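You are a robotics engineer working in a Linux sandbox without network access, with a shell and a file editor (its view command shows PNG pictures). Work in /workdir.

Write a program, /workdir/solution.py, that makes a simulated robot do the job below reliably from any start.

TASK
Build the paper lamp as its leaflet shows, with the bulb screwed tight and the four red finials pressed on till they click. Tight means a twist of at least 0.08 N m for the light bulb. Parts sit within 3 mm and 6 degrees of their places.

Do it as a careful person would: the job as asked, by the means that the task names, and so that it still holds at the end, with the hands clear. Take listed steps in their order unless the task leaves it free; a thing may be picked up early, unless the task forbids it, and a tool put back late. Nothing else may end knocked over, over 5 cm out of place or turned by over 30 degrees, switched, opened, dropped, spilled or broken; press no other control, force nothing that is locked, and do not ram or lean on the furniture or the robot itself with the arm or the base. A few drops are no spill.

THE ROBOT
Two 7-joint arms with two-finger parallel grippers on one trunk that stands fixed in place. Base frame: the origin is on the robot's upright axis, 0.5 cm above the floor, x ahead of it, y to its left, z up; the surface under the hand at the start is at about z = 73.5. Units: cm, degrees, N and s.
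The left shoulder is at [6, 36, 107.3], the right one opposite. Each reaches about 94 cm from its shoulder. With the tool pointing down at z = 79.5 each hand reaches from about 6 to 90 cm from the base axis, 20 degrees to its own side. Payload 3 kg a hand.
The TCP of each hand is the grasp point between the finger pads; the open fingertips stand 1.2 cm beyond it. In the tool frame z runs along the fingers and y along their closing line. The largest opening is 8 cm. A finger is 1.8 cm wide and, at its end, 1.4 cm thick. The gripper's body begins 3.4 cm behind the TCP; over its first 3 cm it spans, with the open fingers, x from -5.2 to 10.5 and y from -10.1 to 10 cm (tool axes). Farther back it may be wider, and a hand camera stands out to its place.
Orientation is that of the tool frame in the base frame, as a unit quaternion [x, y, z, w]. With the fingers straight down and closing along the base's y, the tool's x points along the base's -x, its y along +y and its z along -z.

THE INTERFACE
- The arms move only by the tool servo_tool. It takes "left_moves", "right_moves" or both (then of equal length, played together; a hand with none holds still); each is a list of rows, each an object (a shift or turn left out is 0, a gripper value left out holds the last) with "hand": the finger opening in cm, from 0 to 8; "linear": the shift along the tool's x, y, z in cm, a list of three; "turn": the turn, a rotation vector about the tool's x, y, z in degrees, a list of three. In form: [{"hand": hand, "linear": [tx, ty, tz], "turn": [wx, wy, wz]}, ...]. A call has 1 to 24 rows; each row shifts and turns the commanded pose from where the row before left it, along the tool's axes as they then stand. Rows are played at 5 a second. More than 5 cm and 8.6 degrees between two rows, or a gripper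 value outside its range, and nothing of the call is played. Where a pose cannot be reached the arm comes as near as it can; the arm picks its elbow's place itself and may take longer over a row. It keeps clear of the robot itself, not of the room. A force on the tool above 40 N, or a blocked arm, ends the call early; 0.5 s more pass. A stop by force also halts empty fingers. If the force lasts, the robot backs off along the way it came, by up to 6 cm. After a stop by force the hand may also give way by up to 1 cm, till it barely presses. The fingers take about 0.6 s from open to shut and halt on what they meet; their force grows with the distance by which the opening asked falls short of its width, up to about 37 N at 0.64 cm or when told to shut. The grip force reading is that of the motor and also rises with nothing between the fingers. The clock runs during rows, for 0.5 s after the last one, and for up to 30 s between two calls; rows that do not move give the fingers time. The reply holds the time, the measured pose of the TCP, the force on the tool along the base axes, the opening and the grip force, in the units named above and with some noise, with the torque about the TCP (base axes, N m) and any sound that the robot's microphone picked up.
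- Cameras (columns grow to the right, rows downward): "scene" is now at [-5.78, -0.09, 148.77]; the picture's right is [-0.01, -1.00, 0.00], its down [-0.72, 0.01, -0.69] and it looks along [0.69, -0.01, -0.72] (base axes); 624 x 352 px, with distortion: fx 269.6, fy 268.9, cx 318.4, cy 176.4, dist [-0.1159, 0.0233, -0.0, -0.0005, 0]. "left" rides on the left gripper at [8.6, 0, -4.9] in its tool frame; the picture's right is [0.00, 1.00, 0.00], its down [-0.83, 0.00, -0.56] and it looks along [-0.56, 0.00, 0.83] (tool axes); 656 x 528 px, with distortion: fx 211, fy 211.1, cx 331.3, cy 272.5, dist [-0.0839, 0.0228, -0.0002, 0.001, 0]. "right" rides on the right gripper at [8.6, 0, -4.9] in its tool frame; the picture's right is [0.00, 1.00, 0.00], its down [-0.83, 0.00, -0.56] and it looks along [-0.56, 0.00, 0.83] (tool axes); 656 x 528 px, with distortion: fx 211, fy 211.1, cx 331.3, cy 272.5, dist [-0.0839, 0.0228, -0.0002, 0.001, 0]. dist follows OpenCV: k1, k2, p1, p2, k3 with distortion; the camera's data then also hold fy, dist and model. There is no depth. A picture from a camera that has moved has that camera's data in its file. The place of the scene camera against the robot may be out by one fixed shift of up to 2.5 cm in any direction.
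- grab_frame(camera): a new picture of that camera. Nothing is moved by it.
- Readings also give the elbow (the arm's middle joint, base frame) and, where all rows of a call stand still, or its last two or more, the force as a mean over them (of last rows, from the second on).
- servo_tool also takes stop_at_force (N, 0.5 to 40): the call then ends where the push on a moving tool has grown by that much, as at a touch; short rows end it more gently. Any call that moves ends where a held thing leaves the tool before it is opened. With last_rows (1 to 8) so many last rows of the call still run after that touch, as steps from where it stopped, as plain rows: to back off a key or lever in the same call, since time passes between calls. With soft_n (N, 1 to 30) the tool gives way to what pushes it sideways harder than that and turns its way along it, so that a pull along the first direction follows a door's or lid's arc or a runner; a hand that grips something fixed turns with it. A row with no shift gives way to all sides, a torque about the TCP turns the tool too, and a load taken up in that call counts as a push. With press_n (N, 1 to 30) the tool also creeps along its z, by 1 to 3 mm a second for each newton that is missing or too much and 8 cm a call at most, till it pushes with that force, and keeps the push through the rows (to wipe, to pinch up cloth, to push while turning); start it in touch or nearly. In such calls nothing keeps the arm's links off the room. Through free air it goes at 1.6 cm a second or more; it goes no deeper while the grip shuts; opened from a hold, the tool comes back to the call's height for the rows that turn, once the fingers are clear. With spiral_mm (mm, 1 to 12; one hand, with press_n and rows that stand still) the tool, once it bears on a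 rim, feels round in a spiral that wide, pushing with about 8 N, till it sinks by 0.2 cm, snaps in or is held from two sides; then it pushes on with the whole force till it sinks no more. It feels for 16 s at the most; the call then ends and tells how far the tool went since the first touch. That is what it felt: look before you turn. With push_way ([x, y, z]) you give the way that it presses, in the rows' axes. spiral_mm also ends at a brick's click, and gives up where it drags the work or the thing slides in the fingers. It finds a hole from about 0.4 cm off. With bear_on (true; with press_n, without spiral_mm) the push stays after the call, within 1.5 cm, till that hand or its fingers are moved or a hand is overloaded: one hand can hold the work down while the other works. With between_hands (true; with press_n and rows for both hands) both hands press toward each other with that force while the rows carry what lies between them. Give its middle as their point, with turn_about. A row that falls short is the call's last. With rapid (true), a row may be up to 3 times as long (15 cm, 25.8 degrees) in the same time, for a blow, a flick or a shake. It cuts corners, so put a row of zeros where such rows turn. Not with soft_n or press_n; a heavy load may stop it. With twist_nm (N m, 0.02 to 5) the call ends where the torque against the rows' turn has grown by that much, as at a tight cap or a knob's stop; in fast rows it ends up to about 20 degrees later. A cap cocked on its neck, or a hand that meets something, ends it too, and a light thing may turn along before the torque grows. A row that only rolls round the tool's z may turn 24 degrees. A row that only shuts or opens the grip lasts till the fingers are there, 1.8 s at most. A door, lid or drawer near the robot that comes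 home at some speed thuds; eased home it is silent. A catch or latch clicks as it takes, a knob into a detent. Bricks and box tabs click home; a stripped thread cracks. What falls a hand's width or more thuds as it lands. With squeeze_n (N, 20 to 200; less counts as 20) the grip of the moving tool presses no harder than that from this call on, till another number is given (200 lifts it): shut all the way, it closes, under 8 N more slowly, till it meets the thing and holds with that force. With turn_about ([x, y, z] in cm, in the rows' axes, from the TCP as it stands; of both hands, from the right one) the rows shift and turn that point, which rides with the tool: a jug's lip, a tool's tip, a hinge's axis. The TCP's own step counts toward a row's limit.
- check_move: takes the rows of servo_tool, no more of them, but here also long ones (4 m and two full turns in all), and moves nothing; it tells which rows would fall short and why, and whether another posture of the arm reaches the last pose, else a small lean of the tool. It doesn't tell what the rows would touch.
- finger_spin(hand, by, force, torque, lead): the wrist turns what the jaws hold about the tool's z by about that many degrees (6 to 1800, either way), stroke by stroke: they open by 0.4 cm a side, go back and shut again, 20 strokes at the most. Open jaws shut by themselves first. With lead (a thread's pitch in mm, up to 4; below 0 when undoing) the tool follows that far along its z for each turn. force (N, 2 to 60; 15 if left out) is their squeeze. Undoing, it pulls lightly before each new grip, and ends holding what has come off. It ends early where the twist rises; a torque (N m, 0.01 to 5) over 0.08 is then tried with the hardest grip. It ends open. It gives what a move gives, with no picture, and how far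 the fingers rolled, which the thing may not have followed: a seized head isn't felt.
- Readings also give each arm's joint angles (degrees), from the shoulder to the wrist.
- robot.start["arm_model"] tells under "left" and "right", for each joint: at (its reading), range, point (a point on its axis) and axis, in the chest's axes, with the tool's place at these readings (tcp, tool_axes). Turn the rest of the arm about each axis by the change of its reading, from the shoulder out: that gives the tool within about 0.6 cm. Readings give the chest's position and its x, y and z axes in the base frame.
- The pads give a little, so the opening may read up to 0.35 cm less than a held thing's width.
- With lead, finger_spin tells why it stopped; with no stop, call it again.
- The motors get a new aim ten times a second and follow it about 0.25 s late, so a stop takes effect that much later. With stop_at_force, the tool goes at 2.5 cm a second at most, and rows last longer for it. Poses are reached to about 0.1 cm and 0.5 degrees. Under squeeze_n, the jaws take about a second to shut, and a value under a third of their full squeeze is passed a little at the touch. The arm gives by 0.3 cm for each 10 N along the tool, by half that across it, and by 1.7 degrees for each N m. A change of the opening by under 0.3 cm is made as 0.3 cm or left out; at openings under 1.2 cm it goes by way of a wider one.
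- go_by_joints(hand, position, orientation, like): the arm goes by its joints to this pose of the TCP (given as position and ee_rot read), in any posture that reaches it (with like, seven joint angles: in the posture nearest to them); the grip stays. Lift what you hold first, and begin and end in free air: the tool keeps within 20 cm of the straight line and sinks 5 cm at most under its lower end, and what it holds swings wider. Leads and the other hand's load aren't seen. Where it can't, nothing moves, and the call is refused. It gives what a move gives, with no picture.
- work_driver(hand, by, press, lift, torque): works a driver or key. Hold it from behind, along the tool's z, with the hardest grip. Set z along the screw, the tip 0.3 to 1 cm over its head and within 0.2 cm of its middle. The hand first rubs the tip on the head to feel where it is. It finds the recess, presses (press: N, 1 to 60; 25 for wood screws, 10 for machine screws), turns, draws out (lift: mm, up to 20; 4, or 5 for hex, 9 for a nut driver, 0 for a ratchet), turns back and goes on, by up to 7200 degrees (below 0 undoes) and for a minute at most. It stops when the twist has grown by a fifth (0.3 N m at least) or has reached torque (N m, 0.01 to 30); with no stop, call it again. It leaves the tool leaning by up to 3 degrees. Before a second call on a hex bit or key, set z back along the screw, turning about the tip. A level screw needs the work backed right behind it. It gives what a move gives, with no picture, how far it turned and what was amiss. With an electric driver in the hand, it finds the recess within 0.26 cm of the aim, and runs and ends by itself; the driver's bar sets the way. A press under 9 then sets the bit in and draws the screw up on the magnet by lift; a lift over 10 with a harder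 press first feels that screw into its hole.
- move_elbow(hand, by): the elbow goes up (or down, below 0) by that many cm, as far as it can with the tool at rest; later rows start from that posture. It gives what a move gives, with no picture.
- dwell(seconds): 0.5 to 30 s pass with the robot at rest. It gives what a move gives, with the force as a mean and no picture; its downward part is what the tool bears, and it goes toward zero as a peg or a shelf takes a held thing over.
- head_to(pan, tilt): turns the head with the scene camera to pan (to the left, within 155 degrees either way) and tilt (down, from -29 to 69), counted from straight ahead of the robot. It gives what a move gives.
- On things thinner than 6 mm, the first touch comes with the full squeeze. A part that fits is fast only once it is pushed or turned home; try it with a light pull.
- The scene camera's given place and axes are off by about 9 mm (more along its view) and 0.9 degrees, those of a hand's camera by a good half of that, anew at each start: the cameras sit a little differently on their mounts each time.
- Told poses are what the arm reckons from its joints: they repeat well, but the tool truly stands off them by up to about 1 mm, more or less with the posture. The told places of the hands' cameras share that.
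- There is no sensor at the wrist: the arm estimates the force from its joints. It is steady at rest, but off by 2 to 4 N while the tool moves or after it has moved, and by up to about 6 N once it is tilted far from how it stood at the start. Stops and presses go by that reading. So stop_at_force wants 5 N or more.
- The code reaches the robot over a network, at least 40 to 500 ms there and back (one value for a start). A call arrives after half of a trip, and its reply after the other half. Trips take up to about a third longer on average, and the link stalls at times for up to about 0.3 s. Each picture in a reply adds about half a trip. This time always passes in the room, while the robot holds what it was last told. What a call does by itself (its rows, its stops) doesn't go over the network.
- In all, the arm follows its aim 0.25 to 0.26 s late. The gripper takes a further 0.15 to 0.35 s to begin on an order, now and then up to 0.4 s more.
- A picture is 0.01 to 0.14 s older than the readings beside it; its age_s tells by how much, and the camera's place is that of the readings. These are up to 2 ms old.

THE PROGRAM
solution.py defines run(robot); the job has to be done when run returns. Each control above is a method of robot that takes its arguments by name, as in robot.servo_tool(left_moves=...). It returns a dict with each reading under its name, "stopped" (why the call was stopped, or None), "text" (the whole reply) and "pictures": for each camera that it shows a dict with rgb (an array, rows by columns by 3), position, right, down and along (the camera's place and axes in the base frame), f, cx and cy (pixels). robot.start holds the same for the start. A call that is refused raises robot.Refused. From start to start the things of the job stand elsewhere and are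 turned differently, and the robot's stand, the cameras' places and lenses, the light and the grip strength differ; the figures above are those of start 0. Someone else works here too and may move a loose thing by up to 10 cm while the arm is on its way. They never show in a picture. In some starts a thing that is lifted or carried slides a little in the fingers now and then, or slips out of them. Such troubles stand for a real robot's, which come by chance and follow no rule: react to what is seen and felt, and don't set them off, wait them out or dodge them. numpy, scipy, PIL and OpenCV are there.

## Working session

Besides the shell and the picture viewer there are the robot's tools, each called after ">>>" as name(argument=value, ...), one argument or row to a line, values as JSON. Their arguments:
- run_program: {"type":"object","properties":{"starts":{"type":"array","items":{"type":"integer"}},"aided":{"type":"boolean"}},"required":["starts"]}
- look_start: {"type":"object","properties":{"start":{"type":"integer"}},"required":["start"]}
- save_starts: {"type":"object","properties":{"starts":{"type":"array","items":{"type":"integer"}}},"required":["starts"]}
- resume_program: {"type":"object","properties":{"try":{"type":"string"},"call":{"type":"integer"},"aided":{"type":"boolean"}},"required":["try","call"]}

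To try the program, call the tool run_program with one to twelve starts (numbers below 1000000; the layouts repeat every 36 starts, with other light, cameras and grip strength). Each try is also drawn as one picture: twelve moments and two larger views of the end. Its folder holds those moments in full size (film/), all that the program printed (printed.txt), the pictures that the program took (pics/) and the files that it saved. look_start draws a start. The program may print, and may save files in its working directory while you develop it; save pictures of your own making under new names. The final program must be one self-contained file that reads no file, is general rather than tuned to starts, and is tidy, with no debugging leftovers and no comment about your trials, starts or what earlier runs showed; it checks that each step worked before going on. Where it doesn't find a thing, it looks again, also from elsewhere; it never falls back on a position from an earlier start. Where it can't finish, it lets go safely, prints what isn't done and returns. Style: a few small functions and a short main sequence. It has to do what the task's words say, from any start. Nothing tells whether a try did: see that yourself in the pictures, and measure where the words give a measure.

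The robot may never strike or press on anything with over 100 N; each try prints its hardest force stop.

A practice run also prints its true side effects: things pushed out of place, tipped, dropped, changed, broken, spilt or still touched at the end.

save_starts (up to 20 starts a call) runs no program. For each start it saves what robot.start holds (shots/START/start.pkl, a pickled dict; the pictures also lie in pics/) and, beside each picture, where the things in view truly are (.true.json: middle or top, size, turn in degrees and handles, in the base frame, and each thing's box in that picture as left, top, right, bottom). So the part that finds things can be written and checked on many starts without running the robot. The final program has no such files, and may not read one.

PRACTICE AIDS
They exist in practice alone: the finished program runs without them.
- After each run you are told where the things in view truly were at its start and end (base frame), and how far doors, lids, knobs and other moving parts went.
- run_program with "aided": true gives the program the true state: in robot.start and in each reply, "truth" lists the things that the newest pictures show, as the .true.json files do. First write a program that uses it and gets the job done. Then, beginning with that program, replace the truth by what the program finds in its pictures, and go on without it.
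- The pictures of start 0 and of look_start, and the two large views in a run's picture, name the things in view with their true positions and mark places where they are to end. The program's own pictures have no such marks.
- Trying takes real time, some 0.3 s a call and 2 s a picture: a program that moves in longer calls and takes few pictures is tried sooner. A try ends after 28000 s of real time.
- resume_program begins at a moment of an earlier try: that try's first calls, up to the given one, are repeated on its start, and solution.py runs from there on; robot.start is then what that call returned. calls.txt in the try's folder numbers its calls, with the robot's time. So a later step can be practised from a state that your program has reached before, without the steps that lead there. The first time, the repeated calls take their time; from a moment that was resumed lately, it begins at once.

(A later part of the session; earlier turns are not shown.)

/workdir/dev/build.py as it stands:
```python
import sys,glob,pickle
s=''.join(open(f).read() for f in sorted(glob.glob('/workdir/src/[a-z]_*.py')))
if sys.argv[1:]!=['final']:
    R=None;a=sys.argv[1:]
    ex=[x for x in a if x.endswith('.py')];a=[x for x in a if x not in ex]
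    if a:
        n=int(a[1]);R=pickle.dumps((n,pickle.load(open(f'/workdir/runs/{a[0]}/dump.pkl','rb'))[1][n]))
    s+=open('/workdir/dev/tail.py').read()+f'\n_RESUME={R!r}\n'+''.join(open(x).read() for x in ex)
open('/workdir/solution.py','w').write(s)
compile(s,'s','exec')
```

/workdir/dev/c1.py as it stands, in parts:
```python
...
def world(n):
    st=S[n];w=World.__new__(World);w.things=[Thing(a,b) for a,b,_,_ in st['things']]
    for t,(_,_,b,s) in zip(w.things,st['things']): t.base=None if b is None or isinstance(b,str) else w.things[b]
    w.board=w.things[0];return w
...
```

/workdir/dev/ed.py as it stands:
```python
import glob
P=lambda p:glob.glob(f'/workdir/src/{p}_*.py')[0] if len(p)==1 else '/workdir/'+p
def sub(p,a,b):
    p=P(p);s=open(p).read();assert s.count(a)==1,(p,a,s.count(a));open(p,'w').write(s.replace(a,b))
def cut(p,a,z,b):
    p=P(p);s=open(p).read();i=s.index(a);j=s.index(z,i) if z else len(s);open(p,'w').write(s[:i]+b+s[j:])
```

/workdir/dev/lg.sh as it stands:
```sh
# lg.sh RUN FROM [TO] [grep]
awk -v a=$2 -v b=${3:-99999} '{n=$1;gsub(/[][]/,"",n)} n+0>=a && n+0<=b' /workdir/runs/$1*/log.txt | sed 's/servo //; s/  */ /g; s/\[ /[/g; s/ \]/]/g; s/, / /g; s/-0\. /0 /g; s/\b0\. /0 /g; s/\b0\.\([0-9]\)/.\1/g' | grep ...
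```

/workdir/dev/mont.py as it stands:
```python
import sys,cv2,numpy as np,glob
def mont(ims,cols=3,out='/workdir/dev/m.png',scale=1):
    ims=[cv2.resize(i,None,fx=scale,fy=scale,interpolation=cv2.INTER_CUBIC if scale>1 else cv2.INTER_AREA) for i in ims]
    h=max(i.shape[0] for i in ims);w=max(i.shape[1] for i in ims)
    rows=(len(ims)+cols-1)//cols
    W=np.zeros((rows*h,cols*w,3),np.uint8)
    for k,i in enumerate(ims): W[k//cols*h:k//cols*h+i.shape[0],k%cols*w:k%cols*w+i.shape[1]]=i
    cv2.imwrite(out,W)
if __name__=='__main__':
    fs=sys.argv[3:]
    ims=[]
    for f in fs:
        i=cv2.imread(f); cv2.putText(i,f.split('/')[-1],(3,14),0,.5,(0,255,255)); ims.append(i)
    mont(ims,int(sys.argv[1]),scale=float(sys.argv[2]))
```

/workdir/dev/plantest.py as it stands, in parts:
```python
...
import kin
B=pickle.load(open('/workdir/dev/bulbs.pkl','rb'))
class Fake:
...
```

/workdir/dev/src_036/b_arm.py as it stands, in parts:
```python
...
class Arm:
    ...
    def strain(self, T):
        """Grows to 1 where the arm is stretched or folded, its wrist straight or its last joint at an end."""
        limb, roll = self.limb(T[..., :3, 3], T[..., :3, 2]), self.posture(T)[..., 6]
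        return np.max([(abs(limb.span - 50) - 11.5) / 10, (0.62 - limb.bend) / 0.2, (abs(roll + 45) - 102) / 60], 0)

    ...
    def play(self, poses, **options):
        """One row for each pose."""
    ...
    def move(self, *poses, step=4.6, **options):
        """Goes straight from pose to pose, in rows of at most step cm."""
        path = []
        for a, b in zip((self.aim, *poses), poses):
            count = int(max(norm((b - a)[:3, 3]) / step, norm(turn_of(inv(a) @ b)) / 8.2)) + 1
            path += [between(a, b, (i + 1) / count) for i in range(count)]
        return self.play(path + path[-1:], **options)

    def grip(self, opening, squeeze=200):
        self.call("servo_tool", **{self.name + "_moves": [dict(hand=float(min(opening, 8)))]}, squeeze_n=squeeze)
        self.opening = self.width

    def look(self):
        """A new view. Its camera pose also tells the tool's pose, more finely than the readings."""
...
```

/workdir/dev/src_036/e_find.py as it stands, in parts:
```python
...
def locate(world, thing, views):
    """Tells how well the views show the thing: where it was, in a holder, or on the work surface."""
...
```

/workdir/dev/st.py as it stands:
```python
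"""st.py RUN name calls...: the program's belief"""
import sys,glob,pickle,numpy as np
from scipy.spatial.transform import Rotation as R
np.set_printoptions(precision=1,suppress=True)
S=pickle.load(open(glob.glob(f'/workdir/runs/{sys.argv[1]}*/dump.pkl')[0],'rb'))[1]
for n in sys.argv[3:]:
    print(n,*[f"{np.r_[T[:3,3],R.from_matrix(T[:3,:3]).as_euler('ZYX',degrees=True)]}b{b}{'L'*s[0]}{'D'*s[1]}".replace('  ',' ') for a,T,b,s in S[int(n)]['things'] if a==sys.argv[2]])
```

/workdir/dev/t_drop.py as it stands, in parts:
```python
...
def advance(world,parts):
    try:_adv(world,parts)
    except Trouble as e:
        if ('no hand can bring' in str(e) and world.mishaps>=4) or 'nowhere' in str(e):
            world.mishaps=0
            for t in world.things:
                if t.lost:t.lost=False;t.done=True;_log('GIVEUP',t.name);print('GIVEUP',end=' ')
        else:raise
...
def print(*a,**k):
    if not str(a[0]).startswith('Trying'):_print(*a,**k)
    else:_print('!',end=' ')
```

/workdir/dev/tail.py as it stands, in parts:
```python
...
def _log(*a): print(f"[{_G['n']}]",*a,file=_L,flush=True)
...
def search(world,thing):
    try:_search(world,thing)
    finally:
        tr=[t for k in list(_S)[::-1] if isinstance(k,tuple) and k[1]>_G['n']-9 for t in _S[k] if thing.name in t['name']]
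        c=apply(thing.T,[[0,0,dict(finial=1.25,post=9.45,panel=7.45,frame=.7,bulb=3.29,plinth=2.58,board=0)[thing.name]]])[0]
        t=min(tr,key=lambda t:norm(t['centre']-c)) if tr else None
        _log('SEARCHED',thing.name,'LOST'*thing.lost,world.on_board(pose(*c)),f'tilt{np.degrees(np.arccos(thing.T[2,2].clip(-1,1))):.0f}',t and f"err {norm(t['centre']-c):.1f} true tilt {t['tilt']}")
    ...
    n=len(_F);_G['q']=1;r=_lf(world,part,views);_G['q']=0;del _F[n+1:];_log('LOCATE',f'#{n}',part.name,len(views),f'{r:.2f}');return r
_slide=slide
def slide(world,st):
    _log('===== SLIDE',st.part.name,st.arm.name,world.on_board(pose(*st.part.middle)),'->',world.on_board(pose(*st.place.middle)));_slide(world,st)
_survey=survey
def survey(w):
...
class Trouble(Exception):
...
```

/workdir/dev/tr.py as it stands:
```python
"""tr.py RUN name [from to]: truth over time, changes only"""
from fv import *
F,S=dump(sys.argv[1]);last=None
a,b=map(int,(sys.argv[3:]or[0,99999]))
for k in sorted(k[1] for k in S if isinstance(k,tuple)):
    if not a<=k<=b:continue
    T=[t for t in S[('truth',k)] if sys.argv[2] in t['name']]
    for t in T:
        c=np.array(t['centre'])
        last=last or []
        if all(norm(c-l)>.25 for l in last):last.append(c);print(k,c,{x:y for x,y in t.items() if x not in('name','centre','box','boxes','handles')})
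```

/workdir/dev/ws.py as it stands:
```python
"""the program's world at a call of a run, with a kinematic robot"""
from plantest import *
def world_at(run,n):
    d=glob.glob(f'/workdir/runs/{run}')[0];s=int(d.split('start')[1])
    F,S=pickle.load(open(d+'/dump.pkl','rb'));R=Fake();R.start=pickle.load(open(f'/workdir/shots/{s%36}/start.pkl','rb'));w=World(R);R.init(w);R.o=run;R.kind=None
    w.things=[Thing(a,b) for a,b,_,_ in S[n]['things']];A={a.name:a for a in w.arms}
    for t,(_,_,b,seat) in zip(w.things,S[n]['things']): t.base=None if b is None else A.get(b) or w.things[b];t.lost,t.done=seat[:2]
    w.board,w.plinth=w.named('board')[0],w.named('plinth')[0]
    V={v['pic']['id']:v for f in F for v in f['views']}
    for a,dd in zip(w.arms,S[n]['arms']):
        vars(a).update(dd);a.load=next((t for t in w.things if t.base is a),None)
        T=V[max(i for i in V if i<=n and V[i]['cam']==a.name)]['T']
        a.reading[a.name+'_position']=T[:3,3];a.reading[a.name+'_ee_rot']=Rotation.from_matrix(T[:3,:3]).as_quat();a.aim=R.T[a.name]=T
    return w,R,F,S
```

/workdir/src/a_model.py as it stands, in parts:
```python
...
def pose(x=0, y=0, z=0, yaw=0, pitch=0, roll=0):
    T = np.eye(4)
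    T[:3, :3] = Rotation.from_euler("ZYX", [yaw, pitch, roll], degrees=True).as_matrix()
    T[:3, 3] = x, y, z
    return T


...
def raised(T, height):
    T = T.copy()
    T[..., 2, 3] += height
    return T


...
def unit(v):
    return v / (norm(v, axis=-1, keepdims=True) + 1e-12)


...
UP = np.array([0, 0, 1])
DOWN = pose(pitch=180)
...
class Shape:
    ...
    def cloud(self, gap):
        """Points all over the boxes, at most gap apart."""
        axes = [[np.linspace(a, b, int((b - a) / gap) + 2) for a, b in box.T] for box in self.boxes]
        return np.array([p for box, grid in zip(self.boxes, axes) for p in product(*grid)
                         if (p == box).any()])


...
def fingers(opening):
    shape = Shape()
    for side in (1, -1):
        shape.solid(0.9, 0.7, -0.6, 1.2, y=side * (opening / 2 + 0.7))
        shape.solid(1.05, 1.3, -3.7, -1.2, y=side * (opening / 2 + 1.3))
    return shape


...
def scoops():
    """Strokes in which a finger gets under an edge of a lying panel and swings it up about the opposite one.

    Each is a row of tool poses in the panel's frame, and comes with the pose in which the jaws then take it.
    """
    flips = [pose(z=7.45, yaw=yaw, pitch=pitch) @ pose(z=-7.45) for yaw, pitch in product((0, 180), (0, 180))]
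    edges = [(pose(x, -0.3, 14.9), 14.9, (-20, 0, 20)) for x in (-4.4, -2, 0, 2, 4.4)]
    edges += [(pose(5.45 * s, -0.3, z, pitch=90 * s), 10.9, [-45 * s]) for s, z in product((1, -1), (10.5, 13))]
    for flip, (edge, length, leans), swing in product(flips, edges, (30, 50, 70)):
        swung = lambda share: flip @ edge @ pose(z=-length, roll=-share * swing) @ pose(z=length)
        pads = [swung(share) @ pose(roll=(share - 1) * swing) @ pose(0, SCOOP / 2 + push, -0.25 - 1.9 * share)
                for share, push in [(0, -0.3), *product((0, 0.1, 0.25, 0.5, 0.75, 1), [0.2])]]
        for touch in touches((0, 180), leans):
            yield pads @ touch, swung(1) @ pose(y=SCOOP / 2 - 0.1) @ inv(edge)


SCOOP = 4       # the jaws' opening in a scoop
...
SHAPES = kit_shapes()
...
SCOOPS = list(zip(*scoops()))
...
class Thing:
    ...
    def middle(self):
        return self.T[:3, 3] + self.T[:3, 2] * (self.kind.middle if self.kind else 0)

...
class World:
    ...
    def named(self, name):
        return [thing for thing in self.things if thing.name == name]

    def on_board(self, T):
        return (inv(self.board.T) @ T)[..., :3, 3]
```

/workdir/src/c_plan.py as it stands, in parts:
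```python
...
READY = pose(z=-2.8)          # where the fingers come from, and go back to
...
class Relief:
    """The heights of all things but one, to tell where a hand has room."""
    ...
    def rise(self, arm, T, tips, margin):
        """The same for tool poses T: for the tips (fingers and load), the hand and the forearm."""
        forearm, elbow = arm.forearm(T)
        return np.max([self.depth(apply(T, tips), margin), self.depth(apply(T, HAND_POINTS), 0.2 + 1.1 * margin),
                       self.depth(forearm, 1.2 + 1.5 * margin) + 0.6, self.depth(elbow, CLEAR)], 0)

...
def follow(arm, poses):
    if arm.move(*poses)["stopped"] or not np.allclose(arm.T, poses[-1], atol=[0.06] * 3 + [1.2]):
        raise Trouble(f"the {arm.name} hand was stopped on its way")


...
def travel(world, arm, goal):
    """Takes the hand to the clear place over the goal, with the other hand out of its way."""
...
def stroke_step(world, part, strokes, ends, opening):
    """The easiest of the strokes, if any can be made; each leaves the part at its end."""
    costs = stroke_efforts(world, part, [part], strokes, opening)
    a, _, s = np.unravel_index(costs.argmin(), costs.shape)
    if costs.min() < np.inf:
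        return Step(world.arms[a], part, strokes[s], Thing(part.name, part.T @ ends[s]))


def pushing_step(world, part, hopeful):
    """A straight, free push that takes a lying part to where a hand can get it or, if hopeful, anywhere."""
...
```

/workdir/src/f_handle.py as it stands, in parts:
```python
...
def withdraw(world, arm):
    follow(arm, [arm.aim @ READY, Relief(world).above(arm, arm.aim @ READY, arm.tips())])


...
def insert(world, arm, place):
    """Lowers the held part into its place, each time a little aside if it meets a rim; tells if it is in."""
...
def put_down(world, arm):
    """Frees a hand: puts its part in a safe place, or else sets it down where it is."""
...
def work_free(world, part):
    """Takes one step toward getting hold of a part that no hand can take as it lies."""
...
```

```bash
cd /workdir; python3 - <<'E'
import sys;sys.path.insert(0,'/workdir/dev')
from ed import *
cut('dev/tail.py','_slide=slide','_survey=survey','''_nudge=nudge;SHAPES['wall']=SHAPES['room']
def nudge(world,st,o):
    _log('===== SLIDE','scoop' if o else 'push',st.part.name,st.arm.name,world.on_board(pose(*st.part.middle)),'->',world.on_board(pose(*st.place.middle)));_nudge(world,st,o)
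''')
sub('dev/ws.py','def world_at',"SHAPES['wall']=SHAPES['room']\ndef world_at")
sub('dev/t_drop.py',"'no hand can bring'","'no hand can take'")
E
cat > dev/t_x.py <<'E'
def install(world,name):
    part=world.named('panel')[0]
    for i in range(8):
        try:
            for t in world.things:
                if t.lost:search(world,t)
            work_free(world,part)
            if part.held:
                part.base.look();put_down(world,part.base);break
        except Trouble as e:print(_G['n'],e);world.mishaps+=1
    raise Trouble('end')
def clear_hands(w):w.arms[1].look()
E
python3 dev/build.py 038_start166 96 dev/t_x.py; cat dev/plantest.py | cut -c1-220 | head -70; cd dev; cat > q1.py <<'E'
from ws import *
import time
w,R,F,S=world_at('038_start166',96);p=w.named('panel')[0];t0=time.time();print(len(SCOOPS[0]))
print(stroke_step(w,p,*SCOOPS,SCOOP),time.time()-t0)
st=pushing_step(w,p,False);print(time.time()-t0,w.on_board(p.T),st and (w.on_board(st.place.T),st.arm.name))
E
python3 q1.py
```

```text
"""plantest.py STARTS [kinds]: the program's motions on a kinematic robot with true poses"""
import off
from off import *
from mk import mkworld
import kin
B=pickle.load(open('/workdir/dev/bulbs.pkl','rb'))
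class Fake:
    class Refused(Exception):pass
    def init(s,w):
        s.w=w;s.q={a.name:np.array(a.reading[a.name+'_joint angles']) for a in w.arms};s.T={a.name:a.T for a in w.arms};s.width={'left':8,'right':8}
        s.ey=-99;s.lim=99;s.j3=0;s.miss=0;s.rows=0;s.ez=999;s.dev=0;s.n=0
    def reply(s,h,stopped=None,**k):
        T=s.T[h];return {h+'_position':T[:3,3].copy(),h+'_ee_rot':Rotation.from_matrix(T[:3,:3]).as_quat(),h+'_joint angles':s.q[h],h+'_grip_width':s.width[h],h+'_contact_force':[0,0,0],h+'_elbow':kin.fk(h,s.q[h])[1][3],
    def check(s,h):
        T,P,_=kin.fk(h,s.q[h]);s.miss=max(s.miss,norm((T-s.T[h])[:3,3]))
        ey=apply(inv(s.w.board.T),P[2:5])[:,1]
        if ey.max()>max(s.ey,46.5):
            import traceback;s.eo=f" {'>'.join([f.name for f in traceback.extract_stack()][3:-6])}{s.q[h][:3].round()}{ey.round()} tcp{s.w.on_board(s.T[h]).round()} sh{apply(inv(s.w.board.T),P[:1])[0,1]:.0f}".replace('  
        s.ey=max(s.ey,ey.max());s.j3=max(s.j3,abs(s.q[h][2]));s.ez=min(s.ez,P[3,2])
        r=np.array(kin.AM[h]['range']);m=np.minimum(s.q[h]-r[:,0],r[:,1]-s.q[h])
        if (m.min()<0 or s.miss>.3 or s.j3>90) and not hasattr(s,'bad'):
            import traceback;s.bad=1;s.o+=f" !{[f.name for f in traceback.extract_stack()][3:-1]}{s.q[h].round()}{s.T[h][:3,3].round()}{s.T[h][:3,2]}".replace("', '",'>').replace('follow>move>play>call>','').replace('  '
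        if m.min()<s.lim:s.lim=m.min();s.lj=m.argmin()+1
    def servo_tool(s,left_moves=None,right_moves=None,**k):
        h='left' if left_moves else 'right'
        for r in left_moves or right_moves:
            if 'hand' in r: s.width[h]=r['hand'] or s.wd;continue
            D=pose(*r['linear']);D[:3,:3]=Rotation.from_rotvec(r['turn'],degrees=True).as_matrix()
            s.T[h]=s.T[h]@D;s.rows+=1
            if norm(r['linear'])>.15 or norm(r['turn'])>1: s.q[h]=kin.ik(h,s.q[h],s.T[h]);s.check(h)
        return s.reply(h)
    def go_by_joints(s,hand,position,orientation,like):
        q0=s.q[hand];like=np.array(like);s.n+=1
        s.q[hand]=kin.ik(hand,like,s.T[hand],10);s.check(hand)
        s.dev=max(s.dev,norm((kin.fk(hand,(q0+s.q[hand])/2)[0]-s.T[hand])[:3,3]));return s.reply(hand)
    def finger_spin(s,hand,**k): return s.reply(hand,'the twist at the wrist rose to the torque asked for',**{'fingers rolled':900})
import os
_fit,_fg=off.fit,off.face_grooves
def quiet(s):
    if os.environ.get('SMOKE'):
        pics=pickle.load(open(f'/workdir/shots/{s}/start.pkl','rb'))['pictures']
        def undo(f):
            def g(w,t,V,*a,**k):
                L,M=t.local,V[0].arm.mount;f(w,t,V,*a,**k);t.local,V[0].arm.mount=L,M;return 1.0
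            return g
        off.fit,off.face_grooves=undo(_fit),undo(_fg);Arm.look=lambda a:View(a,pics[a.name]);return
    off.fit=lambda *a,**k:1.0;off.face_grooves=lambda *a:None;Arm.look=lambda a:types.SimpleNamespace(arm=a,tool=a.T)
_tr=off.transfer
def transfer(w,st):
    ln=lambda T:round(np.degrees(np.arccos(min(1,-T[2,2]))));a,b=ln(st.part.T@st.grasp),ln(st.place.T@st.grasp)
    R=st.arm.robot
    if R.kind!=st.part.name:R.o+=' |'+st.part.name[:2]
    R.wd=float(st.part.width(st.grasp));R.kind=st.part.name;sk=round(np.degrees(np.arcsin(abs(st.grasp[2,1]))))
    R.o+=f" {st.arm.name[0]}{a}"+f"/{b}"*(abs(a-b)>2)+f"s{sk}"*(sk>3)+'*'*(not st.place.seated)
    _tr(w,st)
off.transfer=transfer
def setup(s):
    R=Fake();w,st=mkworld(s,R);R.init(w);R.o=f'{s}';R.kind=None;quiet(s)
    w.named('bulb')[0].put(B[s][0]);w.named('leaflet')[0].put(B[s][1])
    for a in w.arms: follow(a,[raised(a.T,112-a.T[2,3]),pose(50,20*a.side,112)@DOWN])
    return w,R
if __name__=='__main__':
  for s in eval(sys.argv[1]):
    w,R=setup(s);t0=time.time()
    if 'su' in (sys.argv[2:]+['su'])[0]:
        try:
            keep=w.things;w.things=[t for t in keep if t.name not in('bulb','frame','finial')]
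            for a in w.arms[::-1]:calibrate(w,a)
        except Trouble as e:R.o+=f' FAIL(su:{e})'
        except KeyboardInterrupt:passTraceback (most recent call last):
  File "/workdir/dev/q1.py", line 3, in <module>
    w,R,F,S=world_at('038_start166',96);p=w.named('panel')[0];t0=time.time();print(len(SCOOPS[0]))
            ~~~~~~~~^^^^^^^^^^^^^^^^^^^
  File "/workdir/dev/ws.py", line 13, in world_at
    T=V[max(i for i in V if i<=n and V[i]['cam']==a.name)]['T']
        ~~~^^^^^^^^^^^^^^^^^^^^^^^^^^^^^^^^^^^^^^^^^^^^^^
ValueError: max() iterable argument is empty
```

```bash
cd /workdir/dev; python3 - <<'E'
from ed import *
sub('dev/ws.py',"T=V[max(i for i in V if i<=n and V[i]['cam']==a.name)]['T']","I=[i for i in V if i<=n and V[i]['cam']==a.name];T=V[max(I)]['T'] if I else pose(45,42*a.side,108)@DOWN")
E
python3 q1.py
```

```text
456
None 0.15906310081481934
2.9182944297790527 [ -0.53 -16.43   0.24] None
```

```bash
cd /workdir/dev; python3 - <<'E'
from ed import *
sub('a','(30, 50, 70)','(30, 55, 74)')
sub('a','''pose(0, SCOOP / 2 + push, -0.25 - 1.9 * share)
                for share, push in [(0, -0.3), *product((0, 0.1, 0.25, 0.5, 0.75, 1), [0.2])]]''','''pose(0, SCOOP / 2 + 0.2, -0.3 - 1.9 * share)
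                for share in (0, 0, 0.1, 0.25, 0.5, 0.75, 1)]
        pads[0][:3, 3] += 0.5 * swung(0)[:3, 2]''')
E
cat > q1.py <<'E'
from ws import *
import time
w,R,F,S=world_at('038_start166',96);p=w.named('panel')[0];t0=time.time()
st=pushing_step(w,p,False);print(time.time()-t0,w.on_board(p.T),st and (w.on_board(st.place.T),st.arm.name))
P=pose(*w.board.T[:3,0]*-3)@p.T;rel=Relief(w,p)
for s in SCOOPS[0]:
    T=P@s
    if T[0,2,2]<-.85 and w.on_board(T[0])[0]<-15: print(w.on_board(T[0]).round(1),T[0,:3,2].round(1),[(a.strain(T).max().round(2),rel.rise(a,T,fingers(4).cloud(1),0).max().round(2)) for a in w.arms])
E
python3 q1.py | sed 's/np.float64//g' | head -14
```

```text
2.817183017730713 [ -0.53 -16.43   0.24] (array([ -3.94, -18.51,   0.24]), 'left')
[-17.1 -11.5   1.7] [ 0.3 -0.3 -0.9] [((3.68), (-0.24)), ((1.5), (-0.24))]
[-17.  -11.9   1.4] [ 0.3  0.  -1. ] [((1.11), (-0.24)), ((3.89), (-0.24))]
[-17.1 -12.3   1.7] [ 0.2  0.4 -0.9] [((-0.69), (-0.24)), ((5.72), (-0.24))]
[-17.1 -12.3   1.7] [ 0.2  0.4 -0.9] [((0.66), (-0.24)), ((5.72), (-0.24))]
[-17.  -11.9   1.4] [ 0.3  0.  -1. ] [((1.11), (-0.24)), ((3.89), (-0.24))]
[-17.1 -11.5   1.7] [ 0.3 -0.3 -0.9] [((3.68), (-0.24)), ((1.5), (-0.24))]
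[-17.1 -13.9   1.7] [ 0.3 -0.3 -0.9] [((3.43), (-0.24)), ((1.77), (-0.24))]
[-17.  -14.3   1.4] [ 0.3  0.  -1. ] [((0.9), (-0.24)), ((4.16), (-0.24))]
[-17.1 -14.7   1.7] [ 0.2  0.4 -0.9] [((-0.48), (-0.24)), ((5.7), (-0.24))]
[-17.1 -14.7   1.7] [ 0.2  0.4 -0.9] [((0.67), (-0.24)), ((5.7), (-0.24))]
[-17.  -14.3   1.4] [ 0.3  0.  -1. ] [((0.9), (-0.24)), ((4.16), (-0.24))]
[-17.1 -13.9   1.7] [ 0.3 -0.3 -0.9] [((3.43), (-0.24)), ((1.77), (-0.24))]
[-17.1 -15.9   1.7] [ 0.3 -0.3 -0.9] [((3.23), (-0.24)), ((2.0), (-0.24))]
```

```bash
cd /workdir; python3 dev/build.py 038_start166 96 dev/t_x.py
```

```text
(no output)
```

>>> resume_program(
  try="038_start166",
  call=96,
  aided=true,
)

```text
start 166: the program ran to its end; ended at 694 s after 226 calls; force stops 0; side effects: none; picture: runs/041_start166/film.png
truly, at the start (base frame, cm): lamp plinth middle [49.3, 2.2, 76.7], turned -84.0 degrees; grooved post middle [53.2, 35.8, 83.6], turned -84.0 degrees; grooved post middle [53.8, 29.6, 83.6], turned 6.0 degrees; grooved post middle [54.5, 23.5, 83.6], turned 6.0 degrees; grooved post middle [55.2, 17.3, 83.6], turned -84.0 degrees; paper panel middle [53.0, -14.3, 81.5], turned -174.0 degrees; paper panel middle [53.6, -19.8, 81.5], turned -174.0 degrees; paper panel middle [54.2, -25.4, 81.5], turned -174.0 degrees; paper panel middle [54.8, -31.0, 81.5], turned -174.0 degrees; top frame middle [37.7, 38.5, 74.8], turned -109.0 degrees; light bulb middle [32.8, 6.5, 75.6], turned 156.0 degrees; red finial middle [43.1, -32.5, 75.3], turned 146.0 degrees; red finial middle [35.3, -8.2, 75.3], turned 94.0 degrees; red finial middle [35.9, -4.3, 75.3], turned 76.0 degrees; red finial middle [36.6, -24.9, 75.3], turned -6.0 degrees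; paper lamp leaflet middle [76.7, 6.5, 86.5], turned -95.0 degrees
truly, at the end (base frame, cm): lamp plinth middle [49.3, 2.2, 76.7], turned -84.0 degrees; grooved post middle [53.2, 35.8, 83.6], turned -84.0 degrees; grooved post middle [53.8, 29.6, 83.6], turned 6.0 degrees; grooved post middle [54.5, 23.5, 83.6], turned 6.0 degrees; grooved post middle [55.2, 17.3, 83.6], turned -84.0 degrees; paper panel middle [37.0, -17.2, 74.4], turned -80.0 degrees; paper panel middle [53.6, -19.6, 81.5], turned -173.0 degrees; paper panel middle [54.2, -25.4, 81.5], turned -174.0 degrees; paper panel middle [54.8, -31.0, 81.5], turned -174.0 degrees; top frame middle [37.7, 38.5, 74.8], turned -109.0 degrees; light bulb middle [31.8, 5.0, 75.6], turned -136.0 degrees; red finial middle [43.1, -32.5, 75.3], turned 146.0 degrees; red finial middle [35.3, -8.2, 75.3], turned 94.0 degrees; red finial middle [35.9, -4.3, 75.3], turned 76.0 degrees; red finial middle [36.6, -24.9, 75.3], turned -6.0 degrees; blue work board middle [45.3, 1.7, 74.4], turned -84.0 degrees
115 a panel lies where no hand can take it
156 the panel is not in the left hand
183 the left hand has no clear way
184 the left hand has no clear way
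198 the panel is not in the left hand
239 the panel is not in the left hand
279 the panel is not in the left hand
321 the panel is not in the left hand
Stopping: end. Not done: bulb, post, panel, frame, finial.
END calls 322 clock 693 cpu 38
```

```bash
cd /workdir; sh dev/lg.sh 041 96 330 "SLIDE|SEARCHED"; sh dev/lg.sh 041 150 156; sh dev/lg.sh 041 194 198; sh dev/lg.sh 041 235 239;  sh dev/lg.sh 041 317 321; python3 dev/tr.py 041 panel 96 330 | cut -c1-130
```

```text
[98] ===== SLIDE push panel left [-7.98 -16.35 .25] -> [-11.39 -18.44 .25]
[137] SEARCHED panel [-11.78 -18.02 .23] tilt90 err .1 true tilt 90
[137] ===== SLIDE scoop panel left [-11.78 -18.02 .23] -> [-4.23 -17.59 7.64]
[177] SEARCHED panel [-11.47 -18. .23] tilt90 err .1 true tilt 90
[177] ===== SLIDE scoop panel left [-11.47 -18. .23] -> [-3.97 -17.6 7.7]
[183] ===== SLIDE scoop panel left [-11.47 -18. .23] -> [-3.97 -17.6 7.7]
[184] ===== SLIDE scoop panel left [-11.47 -18. .23] -> [-3.97 -17.6 7.7]
[219] SEARCHED panel [-11.14 -17.99 .25] tilt90 err .0 true tilt 90
[219] ===== SLIDE scoop panel left [-11.14 -17.99 .25] -> [-3.64 -17.43 7.7]
[260] SEARCHED panel [-10.85 -17.98 .24] tilt90 err .0 true tilt 90
[260] ===== SLIDE scoop panel left [-10.85 -17.98 .24] -> [-3.32 -17.54 7.69]
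[300] SEARCHED panel [-10.55 -17.95 .23] tilt90 err .0 true tilt 90
[300] ===== SLIDE scoop panel left [-10.55 -17.95 .23] -> [-3.05 -17.49 7.69]
[150] l t290 2 [28.32 -16.65 78.23] F [.6 -.8 .0] w 3.99 j3 -.8 
[151] fit#4 panel 1 .75 [-.02 -.02 0 -.06 0 .04]
[152] l t293 9 7 [29.13 -16.51 75.6] F [.3 .9 2.3] w 3.99 j3 -2.0 
[153] l t299 24 9 [33.88 -15.7 84.52] F [-.4 -1.1 -.8] w 3.99 j3 1.4 
[154] l t303 18 9 [40.7 -14.58 88.14] F [-.1 .5 1.2] w 3.99 j3 1.7 
[155] l t304 1 [40.69 -14.59 88.15] F [-.1 .5 1.3] w .0 j3 1.7 
[156] l t306 1 [40.69 -14.59 88.14] F [-.1 .4 1.3] w 1.5 j3 1.7 
[156] TROUBLE the panel is not in the left hand ['install' 'work_free' 'scoop_up' 'seize' 'check_load']
[194] l t391 9 7 [30.51 -22.73 75.61] F [.0 .3 2.1] w 3.99 j3 -.4 
[195] l t397 24 9 [35.29 -21.99 84.55] F [-.9 -.2 -.3] w 3.99 j3 1.9 
[196] l t401 18 9 [42.08 -20.8 88.08] F [-1.1 .0 1.5] w 3.99 j3 2.2 
[197] l t402 1 [42.08 -20.81 88.08] F [-1.1 .0 1.5] w .0 j3 2.2 
[198] l t403 1 [42.08 -20.81 88.08] F [-1.1 -.1 1.4] w 1.5 j3 2.2 
[198] TROUBLE the panel is not in the left hand ['install' 'work_free' 'scoop_up' 'seize' 'check_load']
[235] l t486 9 7 [29.29 -14.24 75.63] F [-.4 .4 1.9] w 3.99 j3 -1.3 
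[236] l t492 24 9 [34.02 -13.32 84.49] F [.4 .6 -.6] w 3.99 j3 2.6 
[237] l t496 18 9 [40.89 -12.03 88.11] F [-.3 .4 .6] w 3.99 j3 2.8 
[238] l t498 1 [40.88 -12.02 88.1] F [-.2 .3 .6] w .0 j3 2.8 
[239] l t499 1 [40.88 -12.02 88.1] F [-.2 .3 .6] w 1.5 j3 2.8 
[239] TROUBLE the panel is not in the left hand ['install' 'work_free' 'scoop_up' 'seize' 'check_load']
[317] l t681 10 7 [30.98 -20.25 75.56] F [.7 -.4 1.6] w 3.99 j3 -1.4 
[318] l t687 24 9 [36.02 -19.31 84.83] F [.3 -.8 .8] w 3.99 j3 .8 
[319] l t691 17 9 [42.5 -18.2 88.15] F [.0 -1.0 1.1] w 3.99 j3 1.8 
[320] l t692 1 [42.5 -18.2 88.16] F [.0 -1.0 1.1] w .0 j3 1.8 
[321] l t693 1 [42.5 -18.2 88.15] F [.0 -1.0 1.1] w 1.5 j3 1.8 
[321] TROUBLE the panel is not in the left hand ['install' 'work_free' 'scoop_up' 'seize' 'check_load']
[321] TROUBLE end ['_run_code' '<module>' 'run' 'run' 'install']
110 [ 39.1 -15.4  74.4] {'size': [10.9, 0.6, 14.9], 'yaw': -84.0, 'tilt': 90, 'foot_top_z': [74.1, 74.7]}
110 [ 53.6 -19.6  81.5] {'size': [10.9, 0.6, 14.9], 'yaw': -173.0, 'tilt': 0, 'foot_top_z': [74.1, 89.0]}
110 [ 54.2 -25.4  81.5] {'size': [10.9, 0.6, 14.9], 'yaw': -174.0, 'tilt': 2, 'foot_top_z': [74.1, 89.0]}
110 [ 54.8 -31.   81.5] {'size': [10.9, 0.6, 14.9], 'yaw': -174.0, 'tilt': 2, 'foot_top_z': [74.1, 89.0]}
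123 [ 35.5 -17.4  74.4] {'size': [10.9, 0.6, 14.9], 'yaw': -80.0, 'tilt': 90, 'foot_top_z': [74.1, 74.7]}
165 [ 35.8 -17.4  74.4] {'size': [10.9, 0.6, 14.9], 'yaw': -81.0, 'tilt': 90, 'foot_top_z': [74.1, 74.7]}
207 [ 36.1 -17.3  74.4] {'size': [10.9, 0.6, 14.9], 'yaw': -79.0, 'tilt': 90, 'foot_top_z': [74.1, 74.7]}
248 [ 36.4 -17.3  74.4] {'size': [10.9, 0.6, 14.9], 'yaw': -80.0, 'tilt': 90, 'foot_top_z': [74.1, 74.7]}
288 [ 36.7 -17.2  74.4] {'size': [10.9, 0.6, 14.9], 'yaw': -80.0, 'tilt': 90, 'foot_top_z': [74.1, 74.7]}
322 [ 37.  -17.2  74.4] {'size': [10.9, 0.6, 14.9], 'yaw': -80.0, 'tilt': 90, 'foot_top_z': [74.1, 74.7]}
```

```bash
cd /workdir; cat > dev/t_x.py <<'E'
def show(world,arm,part,tag):
    arm.look();t=min([t for t in _S[('truth',_G['n'])] if 'panel' in t['name']],key=lambda t:norm(t['centre']-part.middle))
    print(tag,_G['n'],t['centre'],t['yaw'],t['tilt'],t['foot_top_z'],arm.reading[arm.name+'_contact_force'],round(norm(arm.T[:3,3]-arm.aim[:3,3]),2))
def install(world,name):
    arm=world.arms[0];part=world.named('panel')[0]
    flat=lambda:pose(*part.middle[:2],part.T[2,3]-.3,np.degrees(np.arctan2(-part.T[1,2],-part.T[0,2])))
    best=lambda T:min([T,T@pose(yaw=180)],key=lambda T:arm.strain(T))
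    arm.grip(6);u=flat()[:3,0]
    for roll in (35,25,16):
        E=flat()@pose(-7.45)
        T=best(E@pose(pitch=-roll)@pose(3,0,-.7,90)@pose(z=1.2)@DOWN)
        if roll==35:travel(world,arm,best(E@pose(3,0,3,90)@DOWN))
        A=pose(*-.4*u)@T;follow(arm,[A@READY]);print(arm.move(A,step=.3,stop_at_force=6)['stopped']);T=pose(*.4*u)@arm.aim
        arm.move(pose(*.1*u)@T,pose(*.4*u+2*UP)@T,step=.2);show(world,arm,part,f'roll{roll}');arm.move(T);arm.move(T@READY);locate(world,part,[arm.look()])
    withdraw(world,arm);arm.grip(0)
    for x in (2,10):
        T=best(flat()@pose(x,0,2.2,90)@DOWN);travel(world,arm,T);follow(arm,[T]);v=flat()[:3,1]
        arm.play([T]*8+[pose(*v*.3*i)@T for i in range(6)],press_n=25);show(world,arm,part,'drag');T=arm.aim
        arm.play([T]*5+[pose(*-v*.3*i)@T for i in range(8)],press_n=25);show(world,arm,part,'drag');withdraw(world,arm)
    raise Trouble('end')
def clear_hands(w):w.arms[1].look()
E
python3 dev/build.py 041_start166 137 dev/t_x.py; python3 dev/st.py 041_start166 panel 137 | cut -c1-80
```

```text
137 [ 42.8 -16.2 74.4 -80.6  0.  89.6]bNone [ 6. -22.1 -0.  -0.1 -0.  1.8]b0 [ 6
```

>>> resume_program(
  try="041_start166",
  call=137,
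  aided=true,
)

```text
start 166: the program ran to its end; ended at 350 s after 51 calls; force stops 2, the hardest at 54 N; side effects: an panel is still touched; picture: runs/042_start166/film.png
truly, at the start (base frame, cm): lamp plinth middle [49.3, 2.2, 76.7], turned -84.0 degrees; grooved post middle [53.2, 35.8, 83.6], turned -84.0 degrees; grooved post middle [53.8, 29.6, 83.6], turned 6.0 degrees; grooved post middle [54.5, 23.5, 83.6], turned 6.0 degrees; grooved post middle [55.2, 17.3, 83.6], turned -84.0 degrees; paper panel middle [53.0, -14.3, 81.5], turned -174.0 degrees; paper panel middle [53.6, -19.8, 81.5], turned -174.0 degrees; paper panel middle [54.2, -25.4, 81.5], turned -174.0 degrees; paper panel middle [54.8, -31.0, 81.5], turned -174.0 degrees; top frame middle [37.7, 38.5, 74.8], turned -109.0 degrees; light bulb middle [32.8, 6.5, 75.6], turned 156.0 degrees; red finial middle [43.1, -32.5, 75.3], turned 146.0 degrees; red finial middle [35.3, -8.2, 75.3], turned 94.0 degrees; red finial middle [35.9, -4.3, 75.3], turned 76.0 degrees; red finial middle [36.6, -24.9, 75.3], turned -6.0 degrees; paper lamp leaflet middle [76.7, 6.5, 86.5], turned -95.0 degrees
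truly, at the end (base frame, cm): lamp plinth middle [49.3, 2.2, 76.7], turned -84.0 degrees; grooved post middle [53.2, 35.8, 83.6], turned -84.0 degrees; grooved post middle [53.8, 29.6, 83.6], turned 6.0 degrees; grooved post middle [54.5, 23.5, 83.6], turned 6.0 degrees; grooved post middle [55.2, 17.3, 83.6], turned -84.0 degrees; paper panel middle [36.3, -17.2, 74.4], turned -80.0 degrees; paper panel middle [53.6, -19.8, 81.5], turned -174.0 degrees; paper panel middle [54.2, -25.4, 81.5], turned -174.0 degrees; paper panel middle [54.8, -31.0, 81.5], turned -174.0 degrees; top frame middle [37.7, 38.5, 74.8], turned -109.0 degrees; light bulb middle [31.8, 5.0, 75.6], turned -136.0 degrees; red finial middle [43.1, -32.5, 75.3], turned 146.0 degrees; red finial middle [35.3, -8.2, 75.3], turned 94.0 degrees; red finial middle [35.9, -4.3, 75.3], turned 76.0 degrees; red finial middle [36.6, -24.9, 75.3], turned -6.0 degrees; blue work board middle [45.3, 1.7, 74.4], turned -84.0 degrees
None
roll35 155 [36.3, -17.3, 74.4] -80.0 90 [74.1, 74.7] [0.3, -1.4, -0.6] 0.07
None
roll25 162 [36.3, -17.3, 74.4] -80.0 90 [74.1, 74.7] [0.3, 0.1, -0.7] 0.07
None
roll16 169 [36.3, -17.3, 74.4] -80.0 90 [74.1, 74.7] [0.5, -0.6, -1.4] 0.05
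drag 182 [36.3, -17.2, 74.4] -80.0 90 [74.1, 74.7] [0.3, -10.3, 23.3] 0.03
drag 184 [36.3, -17.2, 74.4] -80.0 90 [74.1, 74.7] [-0.9, 0.6, 0.7] 0.03
Stopping: the left hand was stopped on its way. Not done: bulb, post, panel, frame, finial.
END calls 188 clock 350 cpu 2
```

```bash
cd /workdir; python3 - <<'E'
s=open('dev/t_x.py').read();i=s.index('    arm.grip(6)');j=s.index("    raise Trouble('end')")
s=s[:i]+'''    arm.grip(0);u=flat()[:3,0];E=flat()@pose(-7.45)
    T=min([E@pose(-.9,0,.18,y)@pose(z=1.2)@DOWN for y in(0,180)],key=arm.strain);print(arm.strain(T))
    A=pose(*-.5*u)@T;travel(world,arm,pose(*3*u)@A);follow(arm,[raised(A,3),raised(A,1.5)]);arm.move(A,step=.3,stop_at_force=6)
    print(arm.move(pose(*9*u)@T,step=.3,stop_at_force=7)['stopped']);show(world,arm,part,'braced');T=arm.aim
    a=np.radians(90)*(1-np.cos(np.linspace(0,np.pi,24)))/2
    P=[pose(*u*(.1+14.9-14.9*np.cos(t)-.3*np.sin(t))+UP*(14.9*np.sin(t)+.3*np.cos(t)-.3))@T for t in a]
    r=arm.play(P,press_n=8,push_way=(T[:3,:3].T@unit(u-.7*UP)).tolist());print(r['stopped'],(arm.T-P[-1])[:3,3]);show(world,arm,part,'up')
    arm.move(raised(arm.aim,1.5),step=.2);show(world,arm,part,'free');arm.move(raised(arm.aim,3));show(world,arm,part,'free')
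'''+s[j:]
open('dev/t_x.py','w').write(s)
E
python3 dev/build.py 041_start166 137 dev/t_x.py
```

```text
(no output)
```

>>> resume_program(
  try="041_start166",
  call=137,
  aided=true,
)

```text
start 166: the program ran to its end; ended at 307 s after 25 calls; force stops 0; side effects: none; picture: runs/043_start166/film.png
truly, at the start (base frame, cm): lamp plinth middle [49.3, 2.2, 76.7], turned -84.0 degrees; grooved post middle [53.2, 35.8, 83.6], turned -84.0 degrees; grooved post middle [53.8, 29.6, 83.6], turned 6.0 degrees; grooved post middle [54.5, 23.5, 83.6], turned 6.0 degrees; grooved post middle [55.2, 17.3, 83.6], turned -84.0 degrees; paper panel middle [53.0, -14.3, 81.5], turned -174.0 degrees; paper panel middle [53.6, -19.8, 81.5], turned -174.0 degrees; paper panel middle [54.2, -25.4, 81.5], turned -174.0 degrees; paper panel middle [54.8, -31.0, 81.5], turned -174.0 degrees; top frame middle [37.7, 38.5, 74.8], turned -109.0 degrees; light bulb middle [32.8, 6.5, 75.6], turned 156.0 degrees; red finial middle [43.1, -32.5, 75.3], turned 146.0 degrees; red finial middle [35.3, -8.2, 75.3], turned 94.0 degrees; red finial middle [35.9, -4.3, 75.3], turned 76.0 degrees; red finial middle [36.6, -24.9, 75.3], turned -6.0 degrees; paper lamp leaflet middle [76.7, 6.5, 86.5], turned -95.0 degrees
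truly, at the end (base frame, cm): lamp plinth middle [49.4, 2.2, 76.7], turned -84.0 degrees; grooved post middle [53.2, 35.8, 83.6], turned -84.0 degrees; grooved post middle [53.9, 29.6, 83.6], turned 6.0 degrees; grooved post middle [54.6, 23.5, 83.6], turned 6.0 degrees; grooved post middle [55.2, 17.3, 83.6], turned -84.0 degrees; paper panel middle [48.9, -16.2, 80.9], turned -117.0 degrees; paper panel middle [55.5, -19.9, 81.8], turned -173.0 degrees; paper panel middle [54.4, -25.4, 81.5], turned -174.0 degrees; paper panel middle [55.0, -31.0, 81.5], turned -174.0 degrees; top frame middle [37.7, 38.5, 74.8], turned -109.0 degrees; light bulb middle [31.9, 5.0, 75.6], turned -136.0 degrees; red finial middle [43.3, -32.5, 75.3], turned 147.0 degrees; red finial middle [35.4, -8.2, 75.3], turned 94.0 degrees; red finial middle [36.0, -4.3, 75.3], turned 76.0 degrees; red finial middle [36.7, -25.0, 75.3], turned -6.0 degrees; blue work board middle [45.4, 1.7, 74.4], turned -84.0 degrees
0.042204844465075775
stopped in row 24 (left hand): the force on the tool changed by as much as was asked; the commanded pose now lies on the row's line, as far along as the tool got
braced 155 [41.4, -16.4, 74.4] -82.0 90 [74.1, 74.7] [-1.3, -0.7, 0.9] 0.04
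None [ 2.97  0.6  -2.04]
up 157 [48.9, -16.2, 80.9] -117.0 25 [74.0, 87.8] [-0.2, 0.9, 0.8] 0.02
free 159 [48.9, -16.2, 80.9] -117.0 25 [74.0, 87.8] [0.9, 0.5, -1.0] 0.05
free 161 [48.9, -16.2, 80.9] -117.0 25 [74.0, 87.8] [0.6, 0.2, 0.6] 0.04
Stopping: end. Not done: bulb, post, panel, frame, finial.
END calls 162 clock 306 cpu 1
```

```bash
cd /workdir/runs/043_start166; python3 ../../dev/mont.py 2 0.8 v155.jpg v161.jpg; cd ../..; sh dev/lg.sh 043 150 158
```

```text
[150] l t286 13 [29.71 -18.39 76.94] F [1.6 .5 1.3] w .0 j3 13.1 
[151] go_by l t288 0 [29.66 -18.37 76.86] F [.5 .2 -.5] w .0 j3 -.8 
[152] l t289 3 [26.74 -18.89 76.95] F [-.3 -.6 1.0] w .0 j3 .1 
[153] l t291 7 6 [26.73 -18.9 75.44] F [-.1 -.4 1.8] w .0 j3 .3 
[154] l t296 24 7 [33.11 -17.82 75.41] F [-1.3 -.7 .9] w .0 j3 -.3 row 24 (left): F as was aske 
[156] l t302 24 [50.58 -14.82 87.97] F [-.2 .9 .8] w .0 j3 -.4 
[158] l t305 9 [50.54 -14.83 89.48] F [.9 .5 -1.0] w .0 j3 -.2 
```

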